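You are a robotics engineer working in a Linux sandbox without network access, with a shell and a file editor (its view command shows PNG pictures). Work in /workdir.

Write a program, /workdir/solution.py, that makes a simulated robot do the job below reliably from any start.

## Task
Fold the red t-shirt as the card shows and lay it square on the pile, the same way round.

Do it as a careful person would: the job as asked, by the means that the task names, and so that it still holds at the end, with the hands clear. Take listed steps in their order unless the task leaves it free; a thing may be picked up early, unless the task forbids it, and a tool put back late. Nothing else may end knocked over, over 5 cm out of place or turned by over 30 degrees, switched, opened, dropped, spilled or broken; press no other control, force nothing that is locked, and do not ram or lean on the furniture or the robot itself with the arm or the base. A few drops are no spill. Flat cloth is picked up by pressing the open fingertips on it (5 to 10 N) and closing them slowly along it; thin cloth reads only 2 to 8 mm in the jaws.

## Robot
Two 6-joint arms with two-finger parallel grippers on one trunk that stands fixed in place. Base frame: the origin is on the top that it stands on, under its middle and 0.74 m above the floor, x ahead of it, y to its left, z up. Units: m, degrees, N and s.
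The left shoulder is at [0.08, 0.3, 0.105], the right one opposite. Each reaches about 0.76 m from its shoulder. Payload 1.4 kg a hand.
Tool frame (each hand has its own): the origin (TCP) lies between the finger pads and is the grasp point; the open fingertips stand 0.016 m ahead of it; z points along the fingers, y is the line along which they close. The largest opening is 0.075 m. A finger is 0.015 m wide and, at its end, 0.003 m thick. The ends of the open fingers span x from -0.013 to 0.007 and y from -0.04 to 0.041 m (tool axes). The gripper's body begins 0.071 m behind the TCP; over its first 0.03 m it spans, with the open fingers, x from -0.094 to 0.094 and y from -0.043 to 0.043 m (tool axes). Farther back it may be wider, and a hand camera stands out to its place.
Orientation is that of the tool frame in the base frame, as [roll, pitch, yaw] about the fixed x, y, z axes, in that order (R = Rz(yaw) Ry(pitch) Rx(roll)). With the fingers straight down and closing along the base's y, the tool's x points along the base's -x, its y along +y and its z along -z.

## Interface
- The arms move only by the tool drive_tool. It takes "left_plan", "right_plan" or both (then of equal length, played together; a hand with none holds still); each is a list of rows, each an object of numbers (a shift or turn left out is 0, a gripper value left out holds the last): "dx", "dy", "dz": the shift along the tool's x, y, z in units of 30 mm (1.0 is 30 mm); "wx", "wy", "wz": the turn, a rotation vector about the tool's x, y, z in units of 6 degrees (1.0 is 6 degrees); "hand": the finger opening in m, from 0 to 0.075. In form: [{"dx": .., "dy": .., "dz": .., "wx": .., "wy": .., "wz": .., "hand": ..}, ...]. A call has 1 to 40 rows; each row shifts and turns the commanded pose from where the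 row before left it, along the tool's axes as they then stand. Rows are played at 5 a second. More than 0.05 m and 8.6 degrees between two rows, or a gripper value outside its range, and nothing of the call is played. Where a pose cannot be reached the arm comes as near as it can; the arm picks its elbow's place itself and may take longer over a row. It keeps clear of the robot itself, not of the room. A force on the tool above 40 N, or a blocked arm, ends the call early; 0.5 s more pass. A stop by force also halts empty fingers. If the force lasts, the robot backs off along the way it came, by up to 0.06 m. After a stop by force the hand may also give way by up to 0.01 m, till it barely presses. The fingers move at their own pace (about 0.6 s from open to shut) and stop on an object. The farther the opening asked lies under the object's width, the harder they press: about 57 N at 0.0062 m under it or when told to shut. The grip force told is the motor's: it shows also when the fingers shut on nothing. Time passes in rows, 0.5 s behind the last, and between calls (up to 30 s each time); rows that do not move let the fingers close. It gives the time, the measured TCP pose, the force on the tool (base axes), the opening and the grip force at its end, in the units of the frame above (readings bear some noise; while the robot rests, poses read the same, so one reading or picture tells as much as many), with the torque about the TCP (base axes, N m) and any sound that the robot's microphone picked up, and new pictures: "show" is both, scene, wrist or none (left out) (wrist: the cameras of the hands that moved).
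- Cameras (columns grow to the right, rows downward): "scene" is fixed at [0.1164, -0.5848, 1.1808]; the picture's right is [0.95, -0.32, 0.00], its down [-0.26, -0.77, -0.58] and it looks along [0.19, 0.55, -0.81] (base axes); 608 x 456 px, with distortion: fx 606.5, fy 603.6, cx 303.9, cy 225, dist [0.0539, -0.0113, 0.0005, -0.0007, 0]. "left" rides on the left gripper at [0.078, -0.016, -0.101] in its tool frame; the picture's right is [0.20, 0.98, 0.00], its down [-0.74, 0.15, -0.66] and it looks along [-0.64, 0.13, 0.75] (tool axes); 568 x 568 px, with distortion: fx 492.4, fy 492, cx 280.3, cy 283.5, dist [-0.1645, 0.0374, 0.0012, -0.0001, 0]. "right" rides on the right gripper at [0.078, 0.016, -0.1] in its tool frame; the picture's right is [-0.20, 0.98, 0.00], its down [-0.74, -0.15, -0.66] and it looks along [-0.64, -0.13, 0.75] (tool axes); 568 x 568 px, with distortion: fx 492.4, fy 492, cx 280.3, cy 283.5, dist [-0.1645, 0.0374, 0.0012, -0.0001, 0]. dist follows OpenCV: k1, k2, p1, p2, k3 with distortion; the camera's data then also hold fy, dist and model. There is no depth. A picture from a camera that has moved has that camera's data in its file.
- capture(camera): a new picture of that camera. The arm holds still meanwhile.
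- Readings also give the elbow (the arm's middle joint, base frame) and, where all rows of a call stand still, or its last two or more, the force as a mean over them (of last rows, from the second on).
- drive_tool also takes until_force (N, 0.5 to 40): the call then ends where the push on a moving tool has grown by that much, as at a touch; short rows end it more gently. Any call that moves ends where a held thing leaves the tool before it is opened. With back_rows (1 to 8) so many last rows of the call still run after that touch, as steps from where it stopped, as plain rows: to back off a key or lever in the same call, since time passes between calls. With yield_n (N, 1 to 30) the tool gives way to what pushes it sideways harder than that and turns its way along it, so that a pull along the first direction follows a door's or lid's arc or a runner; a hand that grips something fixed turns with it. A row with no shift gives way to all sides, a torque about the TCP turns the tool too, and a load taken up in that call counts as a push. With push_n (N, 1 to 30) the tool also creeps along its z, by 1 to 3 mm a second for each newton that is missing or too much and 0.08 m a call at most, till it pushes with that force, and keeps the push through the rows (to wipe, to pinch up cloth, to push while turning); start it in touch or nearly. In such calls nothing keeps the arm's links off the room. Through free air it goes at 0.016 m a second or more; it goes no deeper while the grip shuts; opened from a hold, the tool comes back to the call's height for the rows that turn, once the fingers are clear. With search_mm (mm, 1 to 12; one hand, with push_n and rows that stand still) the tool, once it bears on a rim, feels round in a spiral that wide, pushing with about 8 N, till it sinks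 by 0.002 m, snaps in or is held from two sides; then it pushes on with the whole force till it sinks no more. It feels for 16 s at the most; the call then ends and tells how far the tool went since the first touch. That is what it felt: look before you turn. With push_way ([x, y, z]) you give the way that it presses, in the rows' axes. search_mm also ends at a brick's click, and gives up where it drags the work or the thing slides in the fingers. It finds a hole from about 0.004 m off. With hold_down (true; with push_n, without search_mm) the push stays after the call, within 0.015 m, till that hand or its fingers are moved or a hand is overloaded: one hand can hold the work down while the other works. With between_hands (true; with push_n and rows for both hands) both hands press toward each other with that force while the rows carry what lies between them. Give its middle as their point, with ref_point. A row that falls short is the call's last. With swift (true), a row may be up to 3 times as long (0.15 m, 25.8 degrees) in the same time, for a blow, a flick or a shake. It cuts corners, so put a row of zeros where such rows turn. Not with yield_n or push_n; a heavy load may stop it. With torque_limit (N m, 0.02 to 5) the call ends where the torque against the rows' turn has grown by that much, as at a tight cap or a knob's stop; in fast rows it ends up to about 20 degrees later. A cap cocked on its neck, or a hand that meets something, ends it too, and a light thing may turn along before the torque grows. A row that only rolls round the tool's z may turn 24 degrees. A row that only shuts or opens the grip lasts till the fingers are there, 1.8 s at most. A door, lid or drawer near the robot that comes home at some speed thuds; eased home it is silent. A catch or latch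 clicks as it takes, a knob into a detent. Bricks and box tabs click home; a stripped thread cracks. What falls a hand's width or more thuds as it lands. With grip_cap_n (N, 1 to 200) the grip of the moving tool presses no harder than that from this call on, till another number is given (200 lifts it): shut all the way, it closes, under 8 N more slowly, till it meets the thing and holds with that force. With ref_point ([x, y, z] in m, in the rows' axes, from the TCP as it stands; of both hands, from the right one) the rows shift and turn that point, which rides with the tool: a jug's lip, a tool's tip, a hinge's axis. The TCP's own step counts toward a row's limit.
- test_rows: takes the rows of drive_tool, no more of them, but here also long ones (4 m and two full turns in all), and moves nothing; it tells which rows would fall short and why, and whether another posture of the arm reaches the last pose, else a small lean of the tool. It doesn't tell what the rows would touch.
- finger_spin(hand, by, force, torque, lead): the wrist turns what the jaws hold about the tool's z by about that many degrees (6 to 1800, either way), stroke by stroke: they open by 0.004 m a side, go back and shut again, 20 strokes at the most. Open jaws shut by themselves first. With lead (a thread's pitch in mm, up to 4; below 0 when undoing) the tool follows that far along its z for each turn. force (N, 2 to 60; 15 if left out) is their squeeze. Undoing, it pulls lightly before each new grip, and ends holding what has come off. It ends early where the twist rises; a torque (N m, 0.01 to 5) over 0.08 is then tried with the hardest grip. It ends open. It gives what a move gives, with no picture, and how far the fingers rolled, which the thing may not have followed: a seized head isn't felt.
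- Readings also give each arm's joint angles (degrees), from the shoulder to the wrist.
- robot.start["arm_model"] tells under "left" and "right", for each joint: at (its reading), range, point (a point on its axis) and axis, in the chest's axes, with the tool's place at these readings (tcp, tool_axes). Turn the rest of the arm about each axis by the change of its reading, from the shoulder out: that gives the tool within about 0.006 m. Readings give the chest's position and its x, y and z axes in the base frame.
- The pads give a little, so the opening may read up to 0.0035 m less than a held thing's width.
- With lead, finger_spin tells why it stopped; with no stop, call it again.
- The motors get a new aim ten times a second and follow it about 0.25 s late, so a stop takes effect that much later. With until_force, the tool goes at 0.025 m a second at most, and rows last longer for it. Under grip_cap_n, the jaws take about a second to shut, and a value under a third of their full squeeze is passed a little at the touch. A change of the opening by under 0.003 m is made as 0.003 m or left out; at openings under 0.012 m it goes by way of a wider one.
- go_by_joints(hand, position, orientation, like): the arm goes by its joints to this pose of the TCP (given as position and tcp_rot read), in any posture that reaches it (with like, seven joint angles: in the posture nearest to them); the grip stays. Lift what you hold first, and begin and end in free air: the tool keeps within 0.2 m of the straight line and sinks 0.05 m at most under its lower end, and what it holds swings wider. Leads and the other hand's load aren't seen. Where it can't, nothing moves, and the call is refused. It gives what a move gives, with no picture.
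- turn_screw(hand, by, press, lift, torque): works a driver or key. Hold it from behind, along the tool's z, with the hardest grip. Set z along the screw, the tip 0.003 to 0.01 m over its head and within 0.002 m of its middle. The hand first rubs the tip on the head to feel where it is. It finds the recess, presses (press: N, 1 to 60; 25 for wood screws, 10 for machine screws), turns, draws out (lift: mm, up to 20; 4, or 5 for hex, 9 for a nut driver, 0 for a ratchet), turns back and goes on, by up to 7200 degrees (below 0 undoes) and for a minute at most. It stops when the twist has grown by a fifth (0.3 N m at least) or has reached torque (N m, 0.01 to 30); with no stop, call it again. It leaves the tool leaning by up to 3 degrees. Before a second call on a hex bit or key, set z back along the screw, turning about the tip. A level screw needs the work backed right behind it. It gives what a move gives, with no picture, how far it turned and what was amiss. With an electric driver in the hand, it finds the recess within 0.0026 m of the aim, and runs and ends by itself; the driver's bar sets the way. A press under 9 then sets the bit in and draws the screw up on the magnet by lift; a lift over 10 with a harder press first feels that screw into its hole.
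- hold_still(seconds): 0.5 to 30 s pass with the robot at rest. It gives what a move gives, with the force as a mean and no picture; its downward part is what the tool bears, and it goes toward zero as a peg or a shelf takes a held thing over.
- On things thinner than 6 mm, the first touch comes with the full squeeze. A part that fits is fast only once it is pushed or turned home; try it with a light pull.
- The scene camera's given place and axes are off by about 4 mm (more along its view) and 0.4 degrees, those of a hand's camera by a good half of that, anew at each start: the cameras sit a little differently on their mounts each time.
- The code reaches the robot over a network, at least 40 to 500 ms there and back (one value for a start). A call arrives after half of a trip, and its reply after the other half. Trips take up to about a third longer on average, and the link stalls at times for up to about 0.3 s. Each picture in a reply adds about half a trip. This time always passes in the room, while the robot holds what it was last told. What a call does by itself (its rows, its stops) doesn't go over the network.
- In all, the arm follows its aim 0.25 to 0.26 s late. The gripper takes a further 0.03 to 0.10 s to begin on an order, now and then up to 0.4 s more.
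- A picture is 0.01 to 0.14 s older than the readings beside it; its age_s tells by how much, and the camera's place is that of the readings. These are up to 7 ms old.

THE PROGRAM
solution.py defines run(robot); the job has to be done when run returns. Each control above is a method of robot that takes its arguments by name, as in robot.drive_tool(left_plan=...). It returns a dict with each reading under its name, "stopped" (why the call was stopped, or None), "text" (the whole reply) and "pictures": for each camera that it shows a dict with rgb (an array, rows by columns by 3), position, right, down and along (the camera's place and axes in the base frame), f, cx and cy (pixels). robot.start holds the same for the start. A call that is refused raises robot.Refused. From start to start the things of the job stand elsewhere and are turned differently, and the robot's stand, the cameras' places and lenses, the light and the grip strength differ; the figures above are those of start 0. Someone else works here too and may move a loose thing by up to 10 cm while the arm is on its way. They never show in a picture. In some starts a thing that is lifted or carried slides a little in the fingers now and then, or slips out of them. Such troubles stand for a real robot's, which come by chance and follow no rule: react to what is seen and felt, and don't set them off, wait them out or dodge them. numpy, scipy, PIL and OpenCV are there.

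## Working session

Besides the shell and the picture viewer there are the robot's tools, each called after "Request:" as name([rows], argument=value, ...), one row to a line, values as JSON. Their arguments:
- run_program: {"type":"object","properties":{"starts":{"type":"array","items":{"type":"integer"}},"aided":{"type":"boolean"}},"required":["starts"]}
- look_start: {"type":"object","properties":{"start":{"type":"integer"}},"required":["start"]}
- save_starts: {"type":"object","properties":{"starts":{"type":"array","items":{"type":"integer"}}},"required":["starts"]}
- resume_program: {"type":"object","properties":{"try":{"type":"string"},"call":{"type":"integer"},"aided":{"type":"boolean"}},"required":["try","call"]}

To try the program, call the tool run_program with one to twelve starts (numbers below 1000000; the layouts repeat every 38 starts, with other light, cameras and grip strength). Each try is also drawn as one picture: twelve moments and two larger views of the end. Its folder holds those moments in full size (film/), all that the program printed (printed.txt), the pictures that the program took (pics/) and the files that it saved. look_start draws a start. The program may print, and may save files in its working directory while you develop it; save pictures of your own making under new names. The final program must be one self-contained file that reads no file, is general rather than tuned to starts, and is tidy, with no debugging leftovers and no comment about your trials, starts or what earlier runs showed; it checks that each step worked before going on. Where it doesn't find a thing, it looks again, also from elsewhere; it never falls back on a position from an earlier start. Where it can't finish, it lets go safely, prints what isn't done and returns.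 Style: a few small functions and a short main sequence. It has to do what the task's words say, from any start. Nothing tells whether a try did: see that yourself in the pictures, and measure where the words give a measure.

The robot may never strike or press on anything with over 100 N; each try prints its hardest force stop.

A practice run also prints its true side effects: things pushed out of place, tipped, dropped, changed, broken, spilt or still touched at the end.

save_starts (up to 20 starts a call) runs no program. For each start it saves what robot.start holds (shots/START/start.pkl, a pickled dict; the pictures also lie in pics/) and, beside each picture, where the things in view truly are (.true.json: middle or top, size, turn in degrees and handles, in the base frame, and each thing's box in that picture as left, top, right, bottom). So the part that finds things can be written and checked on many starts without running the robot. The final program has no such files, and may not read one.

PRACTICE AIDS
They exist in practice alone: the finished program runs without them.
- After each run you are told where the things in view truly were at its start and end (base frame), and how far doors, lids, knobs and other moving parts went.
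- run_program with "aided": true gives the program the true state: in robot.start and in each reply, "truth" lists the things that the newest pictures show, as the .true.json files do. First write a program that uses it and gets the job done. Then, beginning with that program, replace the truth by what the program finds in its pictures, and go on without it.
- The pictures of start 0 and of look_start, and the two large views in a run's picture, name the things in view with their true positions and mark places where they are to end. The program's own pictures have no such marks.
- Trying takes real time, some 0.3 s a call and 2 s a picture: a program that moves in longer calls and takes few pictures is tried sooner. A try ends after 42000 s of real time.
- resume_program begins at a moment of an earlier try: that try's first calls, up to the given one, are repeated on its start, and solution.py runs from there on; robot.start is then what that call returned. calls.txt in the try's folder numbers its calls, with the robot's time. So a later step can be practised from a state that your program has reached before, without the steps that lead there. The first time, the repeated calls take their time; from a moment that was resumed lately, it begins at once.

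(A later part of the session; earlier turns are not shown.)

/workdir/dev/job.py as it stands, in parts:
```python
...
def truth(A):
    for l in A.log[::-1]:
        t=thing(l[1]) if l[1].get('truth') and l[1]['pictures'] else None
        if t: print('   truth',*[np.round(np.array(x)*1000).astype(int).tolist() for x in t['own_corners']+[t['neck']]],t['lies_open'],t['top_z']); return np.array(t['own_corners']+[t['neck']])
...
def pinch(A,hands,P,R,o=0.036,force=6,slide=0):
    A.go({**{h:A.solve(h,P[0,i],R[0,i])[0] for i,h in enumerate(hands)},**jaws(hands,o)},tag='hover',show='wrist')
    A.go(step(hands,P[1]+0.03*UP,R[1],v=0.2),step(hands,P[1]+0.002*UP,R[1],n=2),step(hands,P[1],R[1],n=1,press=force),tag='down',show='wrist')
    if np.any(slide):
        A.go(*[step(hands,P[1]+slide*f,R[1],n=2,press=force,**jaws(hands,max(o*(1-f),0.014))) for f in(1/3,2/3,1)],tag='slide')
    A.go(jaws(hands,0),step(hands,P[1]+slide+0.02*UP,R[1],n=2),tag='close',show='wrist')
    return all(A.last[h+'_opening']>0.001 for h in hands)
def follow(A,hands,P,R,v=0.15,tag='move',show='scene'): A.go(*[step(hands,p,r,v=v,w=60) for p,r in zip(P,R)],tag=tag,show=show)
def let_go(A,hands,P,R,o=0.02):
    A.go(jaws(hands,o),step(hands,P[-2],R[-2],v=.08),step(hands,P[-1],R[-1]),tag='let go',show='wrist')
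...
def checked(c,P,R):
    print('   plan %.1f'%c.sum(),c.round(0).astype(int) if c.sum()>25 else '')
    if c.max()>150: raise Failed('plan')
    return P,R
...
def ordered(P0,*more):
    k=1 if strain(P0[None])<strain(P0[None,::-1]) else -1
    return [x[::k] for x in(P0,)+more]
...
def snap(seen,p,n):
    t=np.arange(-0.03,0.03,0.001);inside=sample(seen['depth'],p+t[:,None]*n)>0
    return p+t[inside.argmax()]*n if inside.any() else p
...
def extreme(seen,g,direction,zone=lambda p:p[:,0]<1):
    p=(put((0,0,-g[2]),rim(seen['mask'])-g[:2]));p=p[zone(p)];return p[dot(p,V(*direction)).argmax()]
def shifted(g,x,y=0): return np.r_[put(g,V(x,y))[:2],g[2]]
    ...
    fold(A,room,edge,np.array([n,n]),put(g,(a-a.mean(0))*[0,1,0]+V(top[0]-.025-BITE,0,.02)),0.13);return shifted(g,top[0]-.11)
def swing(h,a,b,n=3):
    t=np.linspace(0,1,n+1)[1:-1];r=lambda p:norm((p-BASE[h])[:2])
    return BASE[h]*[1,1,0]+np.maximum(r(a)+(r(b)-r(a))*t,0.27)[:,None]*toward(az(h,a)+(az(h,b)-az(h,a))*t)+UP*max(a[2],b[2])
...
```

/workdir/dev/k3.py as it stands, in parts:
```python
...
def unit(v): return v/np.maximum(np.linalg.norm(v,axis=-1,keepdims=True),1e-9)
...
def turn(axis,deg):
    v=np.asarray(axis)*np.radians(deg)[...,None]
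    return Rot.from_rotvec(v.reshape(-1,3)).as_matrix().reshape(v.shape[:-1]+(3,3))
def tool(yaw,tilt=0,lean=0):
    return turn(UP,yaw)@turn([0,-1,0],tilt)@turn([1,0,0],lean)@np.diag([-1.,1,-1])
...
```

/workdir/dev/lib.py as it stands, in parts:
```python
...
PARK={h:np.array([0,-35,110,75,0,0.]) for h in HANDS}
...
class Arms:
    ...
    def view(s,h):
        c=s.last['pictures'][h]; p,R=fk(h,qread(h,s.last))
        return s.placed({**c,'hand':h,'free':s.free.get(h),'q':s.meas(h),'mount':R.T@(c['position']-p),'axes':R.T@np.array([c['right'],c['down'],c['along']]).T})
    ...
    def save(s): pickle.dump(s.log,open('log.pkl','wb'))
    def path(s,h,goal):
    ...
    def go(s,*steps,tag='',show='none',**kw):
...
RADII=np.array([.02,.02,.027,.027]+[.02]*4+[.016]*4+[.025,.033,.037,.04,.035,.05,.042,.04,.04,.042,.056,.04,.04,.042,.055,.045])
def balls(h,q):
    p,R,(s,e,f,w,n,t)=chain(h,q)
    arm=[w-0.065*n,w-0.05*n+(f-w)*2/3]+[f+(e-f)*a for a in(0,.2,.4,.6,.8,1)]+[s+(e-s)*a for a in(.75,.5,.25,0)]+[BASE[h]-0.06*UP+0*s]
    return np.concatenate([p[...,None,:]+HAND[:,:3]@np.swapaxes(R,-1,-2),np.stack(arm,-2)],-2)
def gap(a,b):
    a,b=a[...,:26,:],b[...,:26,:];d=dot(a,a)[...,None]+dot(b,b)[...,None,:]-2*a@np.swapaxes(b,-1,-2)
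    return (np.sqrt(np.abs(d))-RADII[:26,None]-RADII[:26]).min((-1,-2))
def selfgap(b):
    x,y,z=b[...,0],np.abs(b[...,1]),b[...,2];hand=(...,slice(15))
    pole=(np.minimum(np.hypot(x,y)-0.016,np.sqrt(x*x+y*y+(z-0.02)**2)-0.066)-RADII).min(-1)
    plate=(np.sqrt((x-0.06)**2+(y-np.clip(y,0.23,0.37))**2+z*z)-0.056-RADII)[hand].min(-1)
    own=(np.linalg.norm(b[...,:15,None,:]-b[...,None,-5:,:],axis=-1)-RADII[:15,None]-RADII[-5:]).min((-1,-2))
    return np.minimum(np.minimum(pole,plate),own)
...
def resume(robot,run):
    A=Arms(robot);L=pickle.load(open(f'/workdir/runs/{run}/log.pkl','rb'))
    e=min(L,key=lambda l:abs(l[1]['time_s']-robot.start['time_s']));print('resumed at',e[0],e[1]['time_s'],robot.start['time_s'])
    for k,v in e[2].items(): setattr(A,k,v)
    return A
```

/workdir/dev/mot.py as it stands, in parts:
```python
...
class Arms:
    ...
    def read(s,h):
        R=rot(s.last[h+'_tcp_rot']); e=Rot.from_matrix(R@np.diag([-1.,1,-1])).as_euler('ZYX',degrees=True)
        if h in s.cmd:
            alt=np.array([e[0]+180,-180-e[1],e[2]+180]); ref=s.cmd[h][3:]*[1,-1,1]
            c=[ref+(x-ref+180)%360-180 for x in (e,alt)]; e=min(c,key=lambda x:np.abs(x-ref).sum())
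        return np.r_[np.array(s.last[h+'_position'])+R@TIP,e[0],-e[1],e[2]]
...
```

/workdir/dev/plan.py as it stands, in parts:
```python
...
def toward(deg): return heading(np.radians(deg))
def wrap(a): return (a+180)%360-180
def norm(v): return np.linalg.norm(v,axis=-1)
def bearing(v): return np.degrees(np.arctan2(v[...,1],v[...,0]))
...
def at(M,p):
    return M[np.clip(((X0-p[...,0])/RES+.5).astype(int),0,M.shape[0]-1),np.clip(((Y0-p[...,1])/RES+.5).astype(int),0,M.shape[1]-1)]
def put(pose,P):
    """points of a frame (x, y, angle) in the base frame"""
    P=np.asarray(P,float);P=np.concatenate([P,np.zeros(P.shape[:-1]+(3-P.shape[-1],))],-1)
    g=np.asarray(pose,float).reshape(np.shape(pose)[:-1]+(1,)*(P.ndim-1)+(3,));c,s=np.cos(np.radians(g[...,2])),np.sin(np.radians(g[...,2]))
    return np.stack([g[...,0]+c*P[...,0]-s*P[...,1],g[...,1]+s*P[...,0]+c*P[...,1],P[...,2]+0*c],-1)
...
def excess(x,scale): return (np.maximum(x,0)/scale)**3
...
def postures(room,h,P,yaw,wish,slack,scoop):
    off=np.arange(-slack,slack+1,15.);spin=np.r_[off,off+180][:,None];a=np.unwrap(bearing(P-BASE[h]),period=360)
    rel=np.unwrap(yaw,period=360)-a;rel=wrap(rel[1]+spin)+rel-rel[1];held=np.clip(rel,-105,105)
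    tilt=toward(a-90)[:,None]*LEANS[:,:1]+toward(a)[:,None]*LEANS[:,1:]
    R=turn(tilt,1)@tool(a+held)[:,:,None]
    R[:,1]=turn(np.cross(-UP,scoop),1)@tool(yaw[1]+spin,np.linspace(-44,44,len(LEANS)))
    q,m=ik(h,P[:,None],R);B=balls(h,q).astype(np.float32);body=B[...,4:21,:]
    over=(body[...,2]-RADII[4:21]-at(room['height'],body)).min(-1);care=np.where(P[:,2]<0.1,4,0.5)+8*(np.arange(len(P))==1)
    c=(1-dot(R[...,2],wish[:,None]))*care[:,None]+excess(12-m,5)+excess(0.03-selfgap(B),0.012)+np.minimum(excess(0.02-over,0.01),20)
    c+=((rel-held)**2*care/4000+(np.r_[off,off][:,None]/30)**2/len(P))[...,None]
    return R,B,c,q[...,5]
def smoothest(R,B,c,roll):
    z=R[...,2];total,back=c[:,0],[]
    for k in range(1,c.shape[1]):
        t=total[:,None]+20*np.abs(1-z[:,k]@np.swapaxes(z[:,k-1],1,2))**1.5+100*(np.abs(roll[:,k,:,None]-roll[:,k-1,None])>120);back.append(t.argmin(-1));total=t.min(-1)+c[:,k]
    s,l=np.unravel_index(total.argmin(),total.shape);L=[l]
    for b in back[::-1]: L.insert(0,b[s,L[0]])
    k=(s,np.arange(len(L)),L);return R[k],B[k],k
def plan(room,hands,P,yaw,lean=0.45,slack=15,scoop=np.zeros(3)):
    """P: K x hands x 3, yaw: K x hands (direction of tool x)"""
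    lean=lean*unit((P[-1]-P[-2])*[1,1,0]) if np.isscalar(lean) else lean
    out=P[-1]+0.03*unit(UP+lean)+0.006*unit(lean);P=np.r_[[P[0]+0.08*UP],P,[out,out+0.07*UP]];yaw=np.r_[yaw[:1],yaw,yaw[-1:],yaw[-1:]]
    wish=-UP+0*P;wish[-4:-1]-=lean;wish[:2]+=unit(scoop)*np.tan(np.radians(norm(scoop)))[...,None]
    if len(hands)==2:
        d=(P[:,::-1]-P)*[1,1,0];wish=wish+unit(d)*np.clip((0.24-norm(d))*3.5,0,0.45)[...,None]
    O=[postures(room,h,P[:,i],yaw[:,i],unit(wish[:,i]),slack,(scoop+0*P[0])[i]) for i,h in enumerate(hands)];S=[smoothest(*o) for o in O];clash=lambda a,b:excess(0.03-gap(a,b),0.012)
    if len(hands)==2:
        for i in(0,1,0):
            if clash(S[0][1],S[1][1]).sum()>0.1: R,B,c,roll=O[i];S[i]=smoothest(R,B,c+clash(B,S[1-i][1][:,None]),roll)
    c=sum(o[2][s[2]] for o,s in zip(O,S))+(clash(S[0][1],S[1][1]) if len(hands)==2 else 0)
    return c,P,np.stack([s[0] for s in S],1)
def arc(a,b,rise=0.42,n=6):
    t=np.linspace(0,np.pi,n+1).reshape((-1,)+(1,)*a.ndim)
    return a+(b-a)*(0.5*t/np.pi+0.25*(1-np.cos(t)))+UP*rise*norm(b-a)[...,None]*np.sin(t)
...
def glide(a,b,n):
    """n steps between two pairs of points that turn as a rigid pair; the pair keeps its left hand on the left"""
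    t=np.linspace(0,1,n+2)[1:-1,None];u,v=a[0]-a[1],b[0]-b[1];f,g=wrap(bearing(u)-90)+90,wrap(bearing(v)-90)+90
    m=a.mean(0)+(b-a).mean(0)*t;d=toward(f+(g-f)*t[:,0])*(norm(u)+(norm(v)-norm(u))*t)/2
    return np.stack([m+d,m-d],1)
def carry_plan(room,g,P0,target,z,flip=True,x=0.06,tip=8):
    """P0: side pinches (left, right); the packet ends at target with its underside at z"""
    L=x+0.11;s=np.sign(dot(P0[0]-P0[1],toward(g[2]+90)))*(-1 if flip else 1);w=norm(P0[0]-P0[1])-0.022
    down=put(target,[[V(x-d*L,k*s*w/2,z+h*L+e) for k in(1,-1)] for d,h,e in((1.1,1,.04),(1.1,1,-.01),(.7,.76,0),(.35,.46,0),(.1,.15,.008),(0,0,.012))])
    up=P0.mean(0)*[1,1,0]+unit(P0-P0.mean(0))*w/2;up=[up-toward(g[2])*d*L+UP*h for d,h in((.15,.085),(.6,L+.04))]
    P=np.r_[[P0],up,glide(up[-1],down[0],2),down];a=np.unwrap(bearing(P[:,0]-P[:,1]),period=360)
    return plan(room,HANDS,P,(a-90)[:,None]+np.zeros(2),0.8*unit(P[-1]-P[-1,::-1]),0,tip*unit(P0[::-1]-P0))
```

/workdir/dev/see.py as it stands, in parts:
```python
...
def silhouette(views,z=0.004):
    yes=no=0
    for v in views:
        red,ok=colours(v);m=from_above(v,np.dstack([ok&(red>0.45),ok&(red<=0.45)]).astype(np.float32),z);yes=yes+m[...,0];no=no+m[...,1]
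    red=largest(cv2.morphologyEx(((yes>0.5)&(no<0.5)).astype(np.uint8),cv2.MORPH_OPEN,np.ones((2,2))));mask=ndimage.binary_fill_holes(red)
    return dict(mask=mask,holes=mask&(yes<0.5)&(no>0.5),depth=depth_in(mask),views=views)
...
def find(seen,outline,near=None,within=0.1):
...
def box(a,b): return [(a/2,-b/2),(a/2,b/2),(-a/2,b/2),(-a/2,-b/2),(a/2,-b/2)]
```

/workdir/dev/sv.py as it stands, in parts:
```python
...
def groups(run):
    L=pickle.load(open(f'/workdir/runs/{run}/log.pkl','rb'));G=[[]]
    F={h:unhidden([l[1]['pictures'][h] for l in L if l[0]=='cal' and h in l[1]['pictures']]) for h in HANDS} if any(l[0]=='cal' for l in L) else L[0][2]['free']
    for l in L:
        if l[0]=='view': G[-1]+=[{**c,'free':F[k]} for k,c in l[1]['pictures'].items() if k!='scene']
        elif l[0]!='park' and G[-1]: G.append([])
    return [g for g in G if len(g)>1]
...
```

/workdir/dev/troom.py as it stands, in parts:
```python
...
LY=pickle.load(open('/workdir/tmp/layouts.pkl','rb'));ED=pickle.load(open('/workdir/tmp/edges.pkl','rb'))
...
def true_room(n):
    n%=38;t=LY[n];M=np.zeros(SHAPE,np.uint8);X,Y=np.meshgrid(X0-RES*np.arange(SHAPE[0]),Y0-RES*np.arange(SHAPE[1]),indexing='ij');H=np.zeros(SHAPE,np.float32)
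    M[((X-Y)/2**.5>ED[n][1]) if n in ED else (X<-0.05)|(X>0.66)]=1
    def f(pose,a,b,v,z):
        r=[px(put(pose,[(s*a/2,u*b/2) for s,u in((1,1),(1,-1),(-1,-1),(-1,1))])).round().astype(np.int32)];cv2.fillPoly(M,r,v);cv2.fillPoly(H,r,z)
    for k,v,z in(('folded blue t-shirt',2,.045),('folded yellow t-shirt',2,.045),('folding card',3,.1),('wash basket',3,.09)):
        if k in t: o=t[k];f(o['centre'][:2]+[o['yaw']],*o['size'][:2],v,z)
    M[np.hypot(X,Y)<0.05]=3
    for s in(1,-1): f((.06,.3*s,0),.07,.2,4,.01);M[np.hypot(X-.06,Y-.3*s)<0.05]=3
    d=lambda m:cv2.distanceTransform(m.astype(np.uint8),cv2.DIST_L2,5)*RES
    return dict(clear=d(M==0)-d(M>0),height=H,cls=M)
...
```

View /workdir/tmp/t.png

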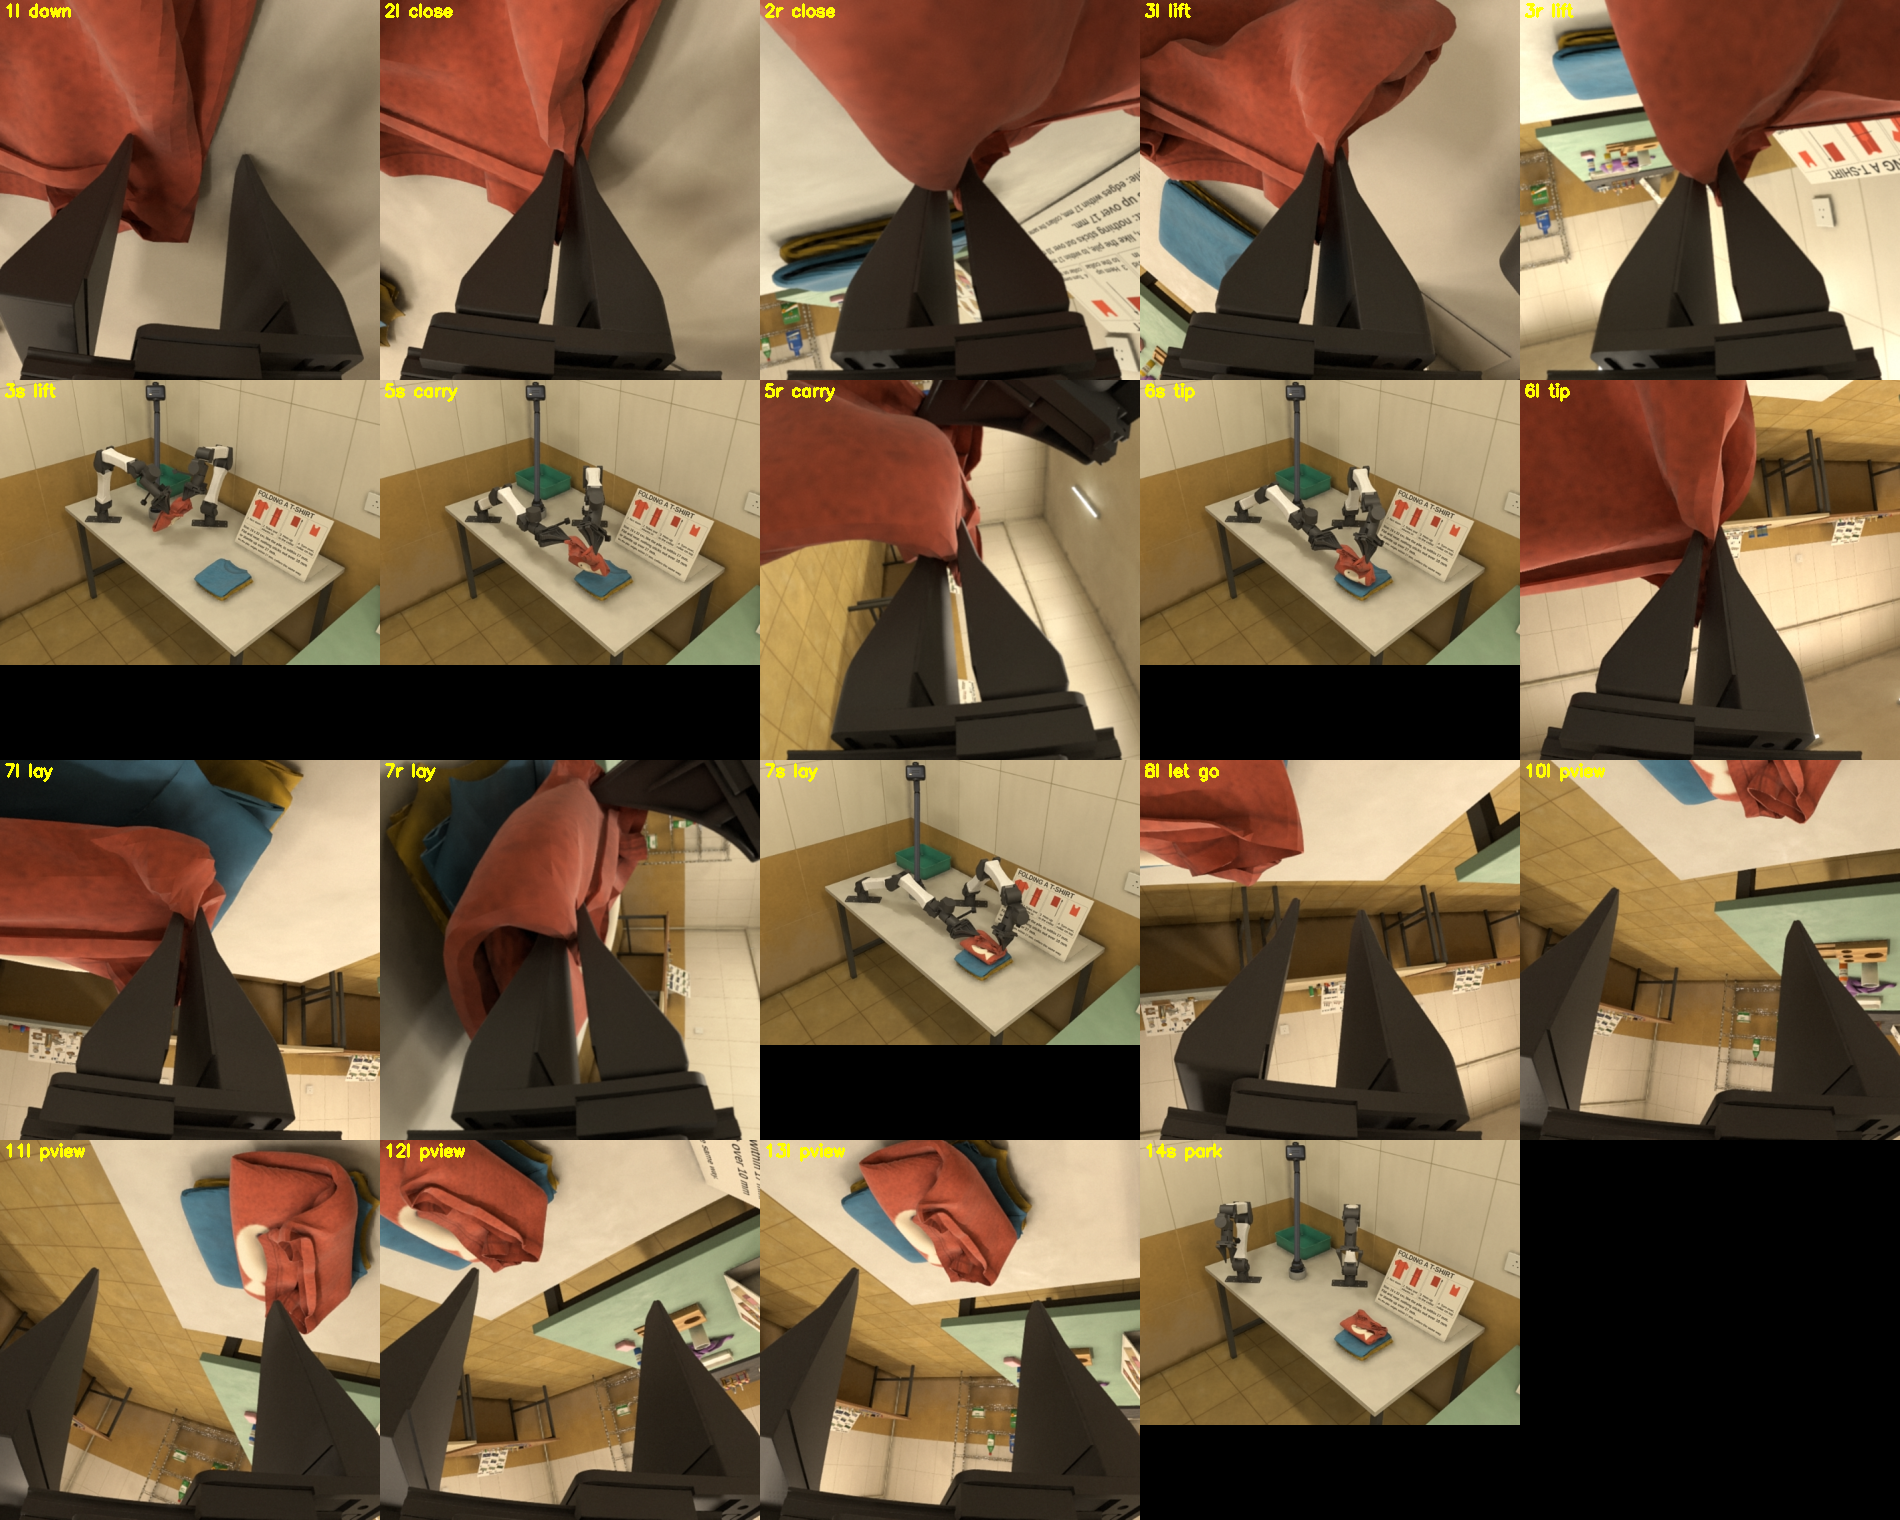

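```bash
cd /workdir/dev; python3 - <<'E'
s=open('plan.py').read()
a=s.index("def carry_plan")
s=s[:a]+'''def turning(P): return np.unwrap(bearing(P[:,0]-P[:,1]),period=360)[:,None]+np.zeros(2)
def flip_plan(room,g,P0,target,bite=0.04,lean=0.6):
    """P0: pinches at the collar end (left, right); the packet ends face up at target"""
    L=0.22-bite;s=-np.sign(dot(P0[0]-P0[1],toward(g[2]+90)));w=norm(P0[0]-P0[1])
    down=put(target,[[V(.11-bite-d*L,k*s*w/2,h*L+e) for k in(1,-1)] for d,h,e in((1.15,1,.03),(1.15,1,-.005),(.75,.76,0),(.38,.46,0),(.1,.15,.006),(0,0,.012))])
    up=[P0-toward(g[2])*d*L+UP*h for d,h in((.25,.1),(.7,L+.03))]
    P=np.r_[[P0],up,glide(up[-1],down[0],1),down]
    return plan(room,HANDS,P,turning(P),lean,15)
def carry_plan(room,g,P0,target,z,x=0.03,tip=8,rest=0):
    """P0: side pinches (left, right); the packet ends at target with its underside at z"""
    s=np.sign(dot(P0[0]-P0[1],toward(g[2]+90)));w=norm(P0[0]-P0[1])-0.024
    down=put(target,[[V(x-d,k*s*w/2,z+h) for k in(1,-1)] for d,h in((.025,.085),(.02,.05),(0,.014))])
    up=P0.mean(0)*[1,1,0]+unit(P0-P0.mean(0))*w/2+UP*(z+.085)
    P=np.r_[[P0],[up],glide(up,down[0],2),down]
    return plan(room,HANDS,P,turning(P)-90,0.6*unit(P[-1]-P[-1,::-1]),0,tip*unit(P0[::-1]-P0))
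MOUNT={h:(V(.081,-.016*SIDE[h],-.117),unit(np.array([-.45,.1*SIDE[h],.88]))) for h in HANDS}
def view_poses(room,h,target,dist=0.4,n=3):
    """joint angles from which the hand's camera looks down on target, from n directions"""
    off,a,spin=[x.ravel() for x in np.meshgrid([0,8,16,24,32,40],np.arange(0,360,30),np.arange(0,360,15))]
    mount,ray=MOUNT[h];R=turn(toward(a),off)@tool(spin)@turn(unit(np.cross(ray,UP)),np.degrees(np.arccos(ray[2])))
    eye=target-dist*(R@ray);q,m=ik(h,eye-R@mount,R);B=balls(h,q)
    c=off/10+excess(8-m,2)+excess(.04-selfgap(B),.01)+excess(.04-(B[...,:21,2]-RADII[:21]-at(room['height'],B[...,:21,:])).min(-1),.01);out=[]
    for _ in range(n): k=c.argmin();out.append(q[k]);c+=4*np.exp(-(norm(eye-eye[k])/.12)**2)
    return out
'''
open('plan.py','w').write(s)
s=open('job.py').read()
a=s.index("def swing")
s=s[:a]+'''def flip(A,room,seen,g,target,o=0.06,inset=0.02):
    n=-toward(g[2]);P0,=ordered(np.array([snap(seen,p,n)+inset*n for p in put(g,[(.1,.066),(.1,-.066)])]))
    P,R=checked(*flip_plan(room,g,P0,target,inset+o/2-0.008))
    pinch(A,HANDS,P,R,o,8);follow(A,HANDS,P[2:6],R[2:6],.12,'lift','both');follow(A,HANDS,P[6:-2],R[6:-2],.09,'lay','both');let_go(A,HANDS,P,R,0.025)
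def carry(A,room,seen,g,pile,short=0,x=0.03,o=0.046,inset=0.01,tip=8):
    edge=[extreme(seen,g,(0,s),lambda p:np.abs(p[:,0]-x)<0.012)[1]-s*inset for s in(1,-1)]
    P0,=ordered(put(g,[(x,e,0.001) for e in edge]));P,R=checked(*carry_plan(room,g,P0,shifted(pile,0,short),0.042,x,tip))
    pinch(A,HANDS,P,R,o,8);follow(A,HANDS,P[2:3],R[2:3],.1,'lift','both')
    follow(A,HANDS,P[3:6],R[3:6],.12,'carry','both');follow(A,HANDS,P[6:-2],R[6:-2],.06,'lay','both')
    if short:
        let_go(A,['right'],P[:,1:],R[:,1:],0.025);P=P[:,:1]-short*toward(pile[2]+90);follow(A,['left'],[P[-3]+0.004*UP,P[-3]],R[[-3,-3]],.05,'drag','both')
    let_go(A,HANDS[:P.shape[1]],P,R,0.025)
def look(A,room,h,target,z=0.004):
    V=[];A.go({**PARK,'lo':0.075,'ro':0.075},tag='park',show='scene')
    for q in view_poses(room,h,np.r_[target[:2],z]): A.go({h:q},tag='view',show='wrist');V.append(A.view(h))
    A.go({h:PARK[h]},tag='park');truth(A);A.save();return silhouette(V,z)
'''
open('job.py','w').write(s)
E
cat > d1.py <<'E'
from troom import *
from util import *
room=true_room(18);g=np.array([0.282,0.181,67.8]);P0=put(g,[(.08,.066,.001),(.08,-.066,.001)])
for t in ([.33,.05,180],[.3,.1,180],[.36,.1,180],[.33,.1,160],[.33,.1,200],[.3,.05,200]):
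    print(t,flip_plan(room,g,P0,np.array(t))[0].round().astype(int))
g=np.array([.33,.1,180])
for n in range(38):
    if n in (11,26,34): continue
    room=true_room(n);b=LY[n]['folded blue t-shirt'];pile=np.r_[b['centre'][:2],b['yaw']+90];out=[]
    P0=put(g,[(.03,-.08,.001),(.03,.08,.001)])
    for off in np.arange(0,.15,.02):
        t=np.r_[put(pile,V(0,off))[:2],pile[2]];c,P,R=carry_plan(room,g,P0,t,0.042);out.append(c.sum())
    print(n,'%.2f'%(0.02*np.argmax(np.array(out)<20)),int(min(out)),end=' | ')
for h,t in (('left',(.54,.375,.05)),('left',(.62,.43,.05)),('left',(.33,.1,0)),('left',(.39,.28,0)),('right',(.19,-.54,0))):
    print()
    for q in view_poses(room,h,np.array(t)): p,R=fk(h,q);e=p+R@MOUNT[h][0];print(q.round(),(e-t).round(2),end='')
E
python3 d1.py
```

```text
[0.33, 0.05, 180] [  2 276   4   0   0   0   0   0   0   0   0   0   0]
[0.3, 0.1, 180] [  2 276   4   0   0   0   0   0   0   0   0   1   0]
[0.36, 0.1, 180] [  4 280   8   1   0   0   0   0   0   0   0   0   0]
[0.33, 0.1, 160] [  4 280   8   1   0   0   0   0   0   0   0   0   0]
[0.33, 0.1, 200] [  2 276   4   0   0   0   0   0   0   0   1   1   0]
[0.3, 0.05, 200] [  2 276   4   0   0   0   0   0   0   0   0   0   0]
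0 0.00 2 | 1 0.00 5 | 2 0.10 12 | 3 0.08 8 | 4 0.00 2 | 5 0.00 6 | 6 0.00 5 | 7 0.00 5 | 8 0.00 3 | 9 0.10 8 | 10 0.00 2 | 12 0.00 1 | 13 0.06 7 | 14 0.00 2 | 15 0.00 3 | 16 0.00 5 | 17 0.08 10 | 18 0.00 3 | 19 0.00 2 | 20 0.14 9 | 21 0.08 6 | 22 0.02 4 | 23 0.00 3 | 24 0.00 2 | 25 0.00 3 | 27 0.00 3 | 28 0.00 1 | 29 0.00 10 | 30 0.00 3 | 31 0.00 4 | 32 0.00 5 | 33 0.00 4 | 35 0.04 5 | 36 0.00 2 | 37 0.00 3 | 
[  31.    4.   76.   72.  -32. -110.] [-0.11  0.    0.38][   7.   10.   61.   79.   -5. -108.] [-0.08 -0.14  0.37][ 51.   8.  90.  69. -59. -90.] [-0.18  0.11  0.34]
[ 37.  27.  51.  77. -41. -88.] [-0.16  0.    0.37][   8.   19.   55.   71.    0. -105.] [-0.11 -0.18  0.34][ 52.  27.  77.  60. -67. -93.] [-0.22  0.13  0.31]
[ -10.  -16.   97.   79.  -28. -103.] [-0.05  0.03  0.4 ][  19.  -18.  113.   78.  -48. -109.] [0.   0.16 0.37][-35. -28. 105.  76. -10. -75.] [-0.21  0.    0.34]
[  17.  -15.   95.   80.  -23. -105.] [-0.05 -0.03  0.4 ][  61.  -17.  118.   81.  -52. -110.] [-0.11  0.18  0.34][  2. -28. 105.  78. -13. -69.] [-0.18 -0.11  0.34]
[-68. -30. 102.  83.  11. 110.] [0.06 0.1  0.38][-68. -30. 102.  83.  11. 110.] [0.06 0.1  0.38][-68. -30. 102.  83.  11. 110.] [0.06 0.1  0.38]
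```

```bash
cd /workdir/dev; python3 - <<'E'
s=open('plan.py').read()
a=s.index("    q,m=ik(h,P[:,None],R);B=");b=s.index("def smoothest")
s=s[:a]+'''    care=np.where(P[:,2]<0.1,4,0.5)+8*(np.arange(len(P))==1)
    c=(1-dot(R[...,2],wish[:,None]))*care[:,None]+((rel-held)**2*care/4000+(np.r_[off,off][:,None]/30)**2/len(P))[...,None]
    return rated(room,h,P,R,c)
def rated(room,h,P,R,c):
    q,m=ik(h,P[:,None],R);B=balls(h,q).astype(np.float32);body=B[...,4:21,:]
    over=(body[...,2]-RADII[4:21]-at(room['height'],body)).min(-1)
    return R,B,c+excess(12-m,5)+excess(0.03-selfgap(B),0.012)+np.minimum(excess(0.02-over,0.01),20),q[...,5]
'''+s[b:]
a=s.index("    O=[postures(");b=s.index("def arc(")
s=s[:a]+'''    return choose(P,[postures(room,h,P[:,i],yaw[:,i],unit(wish[:,i]),slack,(scoop+0*P[0])[i]) for i,h in enumerate(hands)])
def choose(P,O):
    S=[smoothest(*o) for o in O];clash=lambda a,b:excess(0.03-gap(a,b),0.012)
    if len(O)==2:
        for i in(0,1,0):
            if clash(S[0][1],S[1][1]).sum()>0.1: R,B,c,roll=O[i];S[i]=smoothest(R,B,c+clash(B,S[1-i][1][:,None]),roll)
    c=sum(o[2][s[2]] for o,s in zip(O,S))+(clash(S[0][1],S[1][1]) if len(O)==2 else 0)
    return c,P,np.stack([s[0] for s in S],1)
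'''+s[b:]
s+='''
def roll_plan(room,g,P0,target,z,x=0.02,way=1,high=0.19,verbose=False):
    s=np.sign(dot(P0[0]-P0[1],toward(g[2]+90)));w=norm(P0[0]-P0[1])-0.024;side=s*np.array([1,-1])
    a,b=wrap(g[2]+90*s-90)+90,wrap(target[2]-90*s-90)+90;start,end=put(g,V(x)),put(target,V(x));mid=np.r_[(start+end)[:2]/2,0];mid[0]=max(mid[0],.33)
    mid=mid if norm(end-start)<0.15 else V(.36,.1*np.sign(target[1]))
    C=np.array([start,start,start+.08*UP,(start+mid)/2+.14*UP]+[mid+high*UP]*5+[(mid+end)/2+(z+.11)*UP,end+(z+.06)*UP,end+(z+.018)*UP,end+(z+.035)*UP,end+(z+.1)*UP])
    t=np.r_[0,0,0,0,0,.25,.5,.75,np.ones(6)];F=turn(toward(a+(b-a)/2),way*180*t)@turn(UP,g[2])
    P=C[:,None]+(F[:,None]@(side[:,None]*V(0,w/2))[...,None])[...,0];P[1]=P0;P[0]=P0+.08*UP;P[-2:]+=0.03*unit(P[-1]-C[-1])
    bend,twist,lag=[v.ravel() for v in np.meshgrid(np.arange(8,160,16.),np.arange(-60,61,15.),[-20,0,20.])];first=np.arange(-45,46,15.);O=[]
    for i,h in enumerate(HANDS):
        G=turn([0,1,0],lag)@turn([-side[i],0,0],bend)@turn([0,1,0],twist)
        R=F[None,:,None]@G@tool(np.array([0.,180]))[:,None,None]
        c=((twist-first[:,None,None])/40)**2+(lag/25)**2+np.sin(np.pi*t)[:,None]*((bend-90)/40)**2+0.3*((bend-90)/60)**2
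        c[:,1]+=50*((bend>8)|(lag!=0)|(twist!=first[:,None]));c[:,0]+=((bend-8)/20)**2
        R,B,k,roll=rated(room,h,P[:,i],R,0);O.append((np.repeat(R,7,0),np.repeat(B,7,0),np.repeat(k,7,0)+np.tile(c,(2,1,1)),np.repeat(roll,7,0)))
        if verbose: k=smoothest(*O[-1])[2];print(h,first[k[0]%7],*['%d/%d/%d'%(bend[l],twist[l],lag[l]) for l in k[2]])
    return choose(P,O)
'''
open('plan.py','w').write(s)
E
cat > d1.py <<'E'
from troom import *
room=true_room(18);g=np.array([0.282,0.181,67.8]);P0=put(g,[(.02,.08,.001),(.02,-.08,.001)])
for t,z in (([.33,.05,180],0),([.36,.1,150],0),([.36,.1,130],0),([.54,.375,139],.042),([.56,.3,116],.042),([.5,.26,157],.042)):
  for way in(1,-1):
    t0=time.time();c=roll_plan(room,g,P0,np.array(t),z,way=way,verbose=t[2] in(139,150))[0];print(t,way,c.round().astype(int),round(time.time()-t0,1))
E
python3 d1.py
```

```text
[0.33, 0.05, 180] 1 [17 71  1  1  1  1  0  1  0  0  0  0  0  0] 0.4
[0.33, 0.05, 180] -1 [1 1 1 1 1 5 4 1 0 1 1 2 3 2] 0.3
left 15.0 8/15/0 8/15/0 8/15/0 8/15/0 24/15/0 72/-15/0 104/0/0 120/15/0 152/30/0 136/30/0 136/15/0 136/15/0 136/15/0 136/30/0
right -30.0 8/-45/0 8/-30/0 24/-45/0 56/-45/0 72/-45/0 72/-60/0 8/-60/-20 152/30/20 104/0/0 104/-15/0 104/-15/0 120/-15/0 120/-30/0 120/-30/0
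[0.36, 0.1, 150] 1 [ 1  1  1  1  1  1 14  5  1  0  0  0  0  0] 0.5
left 30.0 8/15/0 8/30/0 8/15/0 24/0/0 40/-15/20 120/60/-20 104/60/0 104/60/0 120/45/0 120/30/0 120/30/0 136/30/0 120/30/0 120/30/0
right -30.0 8/-45/0 8/-30/0 24/-45/0 56/-45/0 72/-45/0 88/-45/0 88/-30/0 88/-30/0 104/-30/0 104/-30/0 120/-30/0 136/-30/0 120/-30/0 120/-30/0
[0.36, 0.1, 150] -1 [1 2 1 2 4 2 1 1 0 0 0 0 0 0] 0.6
[0.36, 0.1, 130] 1 [1 1 1 1 1 1 3 6 2 1 0 1 0 1] 0.3
[0.36, 0.1, 130] -1 [1 1 1 0 0 1 2 4 2 1 2 4 8 2] 0.3
left 30.0 8/30/0 8/30/0 24/30/0 40/30/0 40/30/0 72/30/0 88/15/0 120/15/-20 8/60/20 136/45/-20 152/60/-20 152/60/0 152/60/0 152/60/-20
right -30.0 8/-45/0 8/-30/0 24/-45/0 40/-45/0 56/-60/0 72/-60/0 8/-60/-20 152/0/20 104/-15/0 104/-30/0 104/-30/0 104/-30/0 104/-30/0 104/-30/0
[0.54, 0.375, 139] 1 [ 1  1  1  1  1  1  6  7  2  2  5 20 12 12] 0.5
left 30.0 8/30/0 8/30/0 24/30/0 40/30/0 56/45/0 72/60/0 88/60/0 72/60/0 8/60/20 136/45/-20 152/60/-20 152/60/0 152/60/0 152/60/-20
right -30.0 8/-45/0 8/-30/0 24/-45/0 40/-45/0 56/-60/0 72/-45/0 88/-30/0 88/-30/0 104/-30/0 104/-30/0 104/-30/0 104/-30/0 104/-30/0 104/-30/0
[0.54, 0.375, 139] -1 [ 1  1  1  1  1  1  1  1  2  2  5 20 12 12] 0.5
[0.56, 0.3, 116] 1 [  1   1   1   1   1   1   4   4   9   2 410 311 909 594] 0.3
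[0.56, 0.3, 116] -1 [  1   1   1   1   1   1   1   4   9   2 410 311 909 594] 0.3
[0.5, 0.26, 157] 1 [17 71  1  1  0  0  0  0  0  0  1  1  1  1] 0.3
[0.5, 0.26, 157] -1 [1 2 2 1 1 4 4 1 0 0 0 0 0 0] 0.3
```

```bash
cd /workdir/dev; cat >> job.py <<'E'
def roll(A,room,seen,g,target,z,way,x=0.02,o=0.046,inset=0.01):
    edge=[extreme(seen,g,(0,s),lambda p:np.abs(p[:,0]-x)<0.012)[1]-s*inset for s in(1,-1)]
    P0,=ordered(put(g,[(x,e,0.001) for e in edge]));P,R=checked(*roll_plan(room,g,P0,target,z,x,way))
    pinch(A,HANDS,P,R,o,8);follow(A,HANDS,P[2:5],R[2:5],.1,'lift','both');follow(A,HANDS,P[5:7],R[5:7],.1,'roll','both');follow(A,HANDS,P[7:9],R[7:9],.1,'rolled','both')
    follow(A,HANDS,P[9:11],R[9:11],.1,'carry','both');follow(A,HANDS,P[11:-2],R[11:-2],.06,'lay','both');let_go(A,HANDS,P,R,0.025)
def packet(seen,g):
    g,c=find(seen,box(.22,.18),g);print('   packet',g.round(3),'%.1f'%(c*1e3),*[extreme(seen,g,d).round(3)[:2] for d in((1,0),(-1,0),(0,1),(0,-1))]);return g
E
cat > ../solution.py <<'E'
import sys; sys.path.insert(0,'/workdir/dev')
from job import *
import sv
def run(robot):
    A=resume(robot,'014_start18');n=18;room=troom.true_room(n);b=troom.LY[n]['folded blue t-shirt'];pile=np.r_[b['centre'][:2],b['yaw']+90]
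    seen=silhouette(sv.groups('014_start18')[-1],0.01);g=np.array([0.282,0.181,67.8]);t=np.array([.36,.1,150])
    roll(A,room,seen,g,t,0,1);seen=look(A,room,'left',t,0.012);g=packet(seen,t)
    carry(A,room,seen,g,pile);packet(look(A,room,'left',pile,0.054),pile)
E
```

```text
(no output)
```

Request:
resume_program(try="014_start18", call=139, aided=true)

```text
start 18: the program ran to its end; ended at 376 s after 26 calls; force stops 0; side effects: none; picture: runs/016_start18/film.png
truly, at the start (base frame, m): red t-shirt middle [0.259, 0.064, 0.028], its own corners (two of the hem, then the upper outer ends) [[0.298, 0.012, 0.002], [0.328, 0.099, 0.002], [0.319, 0.139, 0.001], [0.245, -0.028, 0.001]], the middle of its top edge [0.191, 0.141, 0.002], 20% lying open; folded blue t-shirt middle [0.54, 0.375, 0.031], turned 49.0 degrees; folded yellow t-shirt middle [0.534, 0.389, 0.01], turned 46.0 degrees; folding card middle [0.31, 0.651, 0.133], turned 46.0 degrees
truly, at the end (base frame, m): red t-shirt middle [0.609, 0.403, 0.065], its own corners (two of the hem, then the upper outer ends) [[0.638, 0.291, 0.028], [0.669, 0.39, 0.01], [0.597, 0.341, 0.072], [0.629, 0.41, 0.097]], the middle of its top edge [0.608, 0.428, 0.047], 17% lying open; folded blue t-shirt middle [0.54, 0.375, 0.031], turned 49.0 degrees; folding card middle [0.31, 0.651, 0.133], turned 46.0 degrees; folded yellow t-shirt middle [0.534, 0.389, 0.01], turned 46.0 degrees
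resumed at park 312.9 312.9
   plan 28.3 [ 1  1  1  1  1  1 14  5  1  0  0  0  0  0]
6 rolled  t=328.7 real=47 rows=20S l[364, 214, 190] e[-36, -10, 40] F[-2, -2, -4] o0.0057 r[296, 96, 190] e[36, 17, -33] F[-2, -3, -3] o0.0051 right hand out of reach, approached as far as the arm can: row 8 (row 8: the arm would meet the other arm; short by 0.001 m and 4.0 degrees)
   truth [383, 92, 25] [399, 162, 1] [349, 31, 19] [340, 96, 32] [395, 142, 2] 0.19 0.071
   packet [ 3.08000e-01  8.60000e-02 -1.63654e+02] 7.8 [0.064 0.057] [-0.117  0.012] [-0.018  0.094] [-0.094 -0.095]
   plan 33.7 [ 0  3  1  0  0  5  8 13  3  1]
   truth [638, 291, 28] [669, 390, 10] [597, 341, 72] [629, 410, 97] [608, 428, 47] 0.17 0.105
   packet [  0.652   0.376 135.186] 8.7 [0.114 0.061] [-0.033  0.06 ] [0.044 0.095] [ 0.065 -0.089]
```

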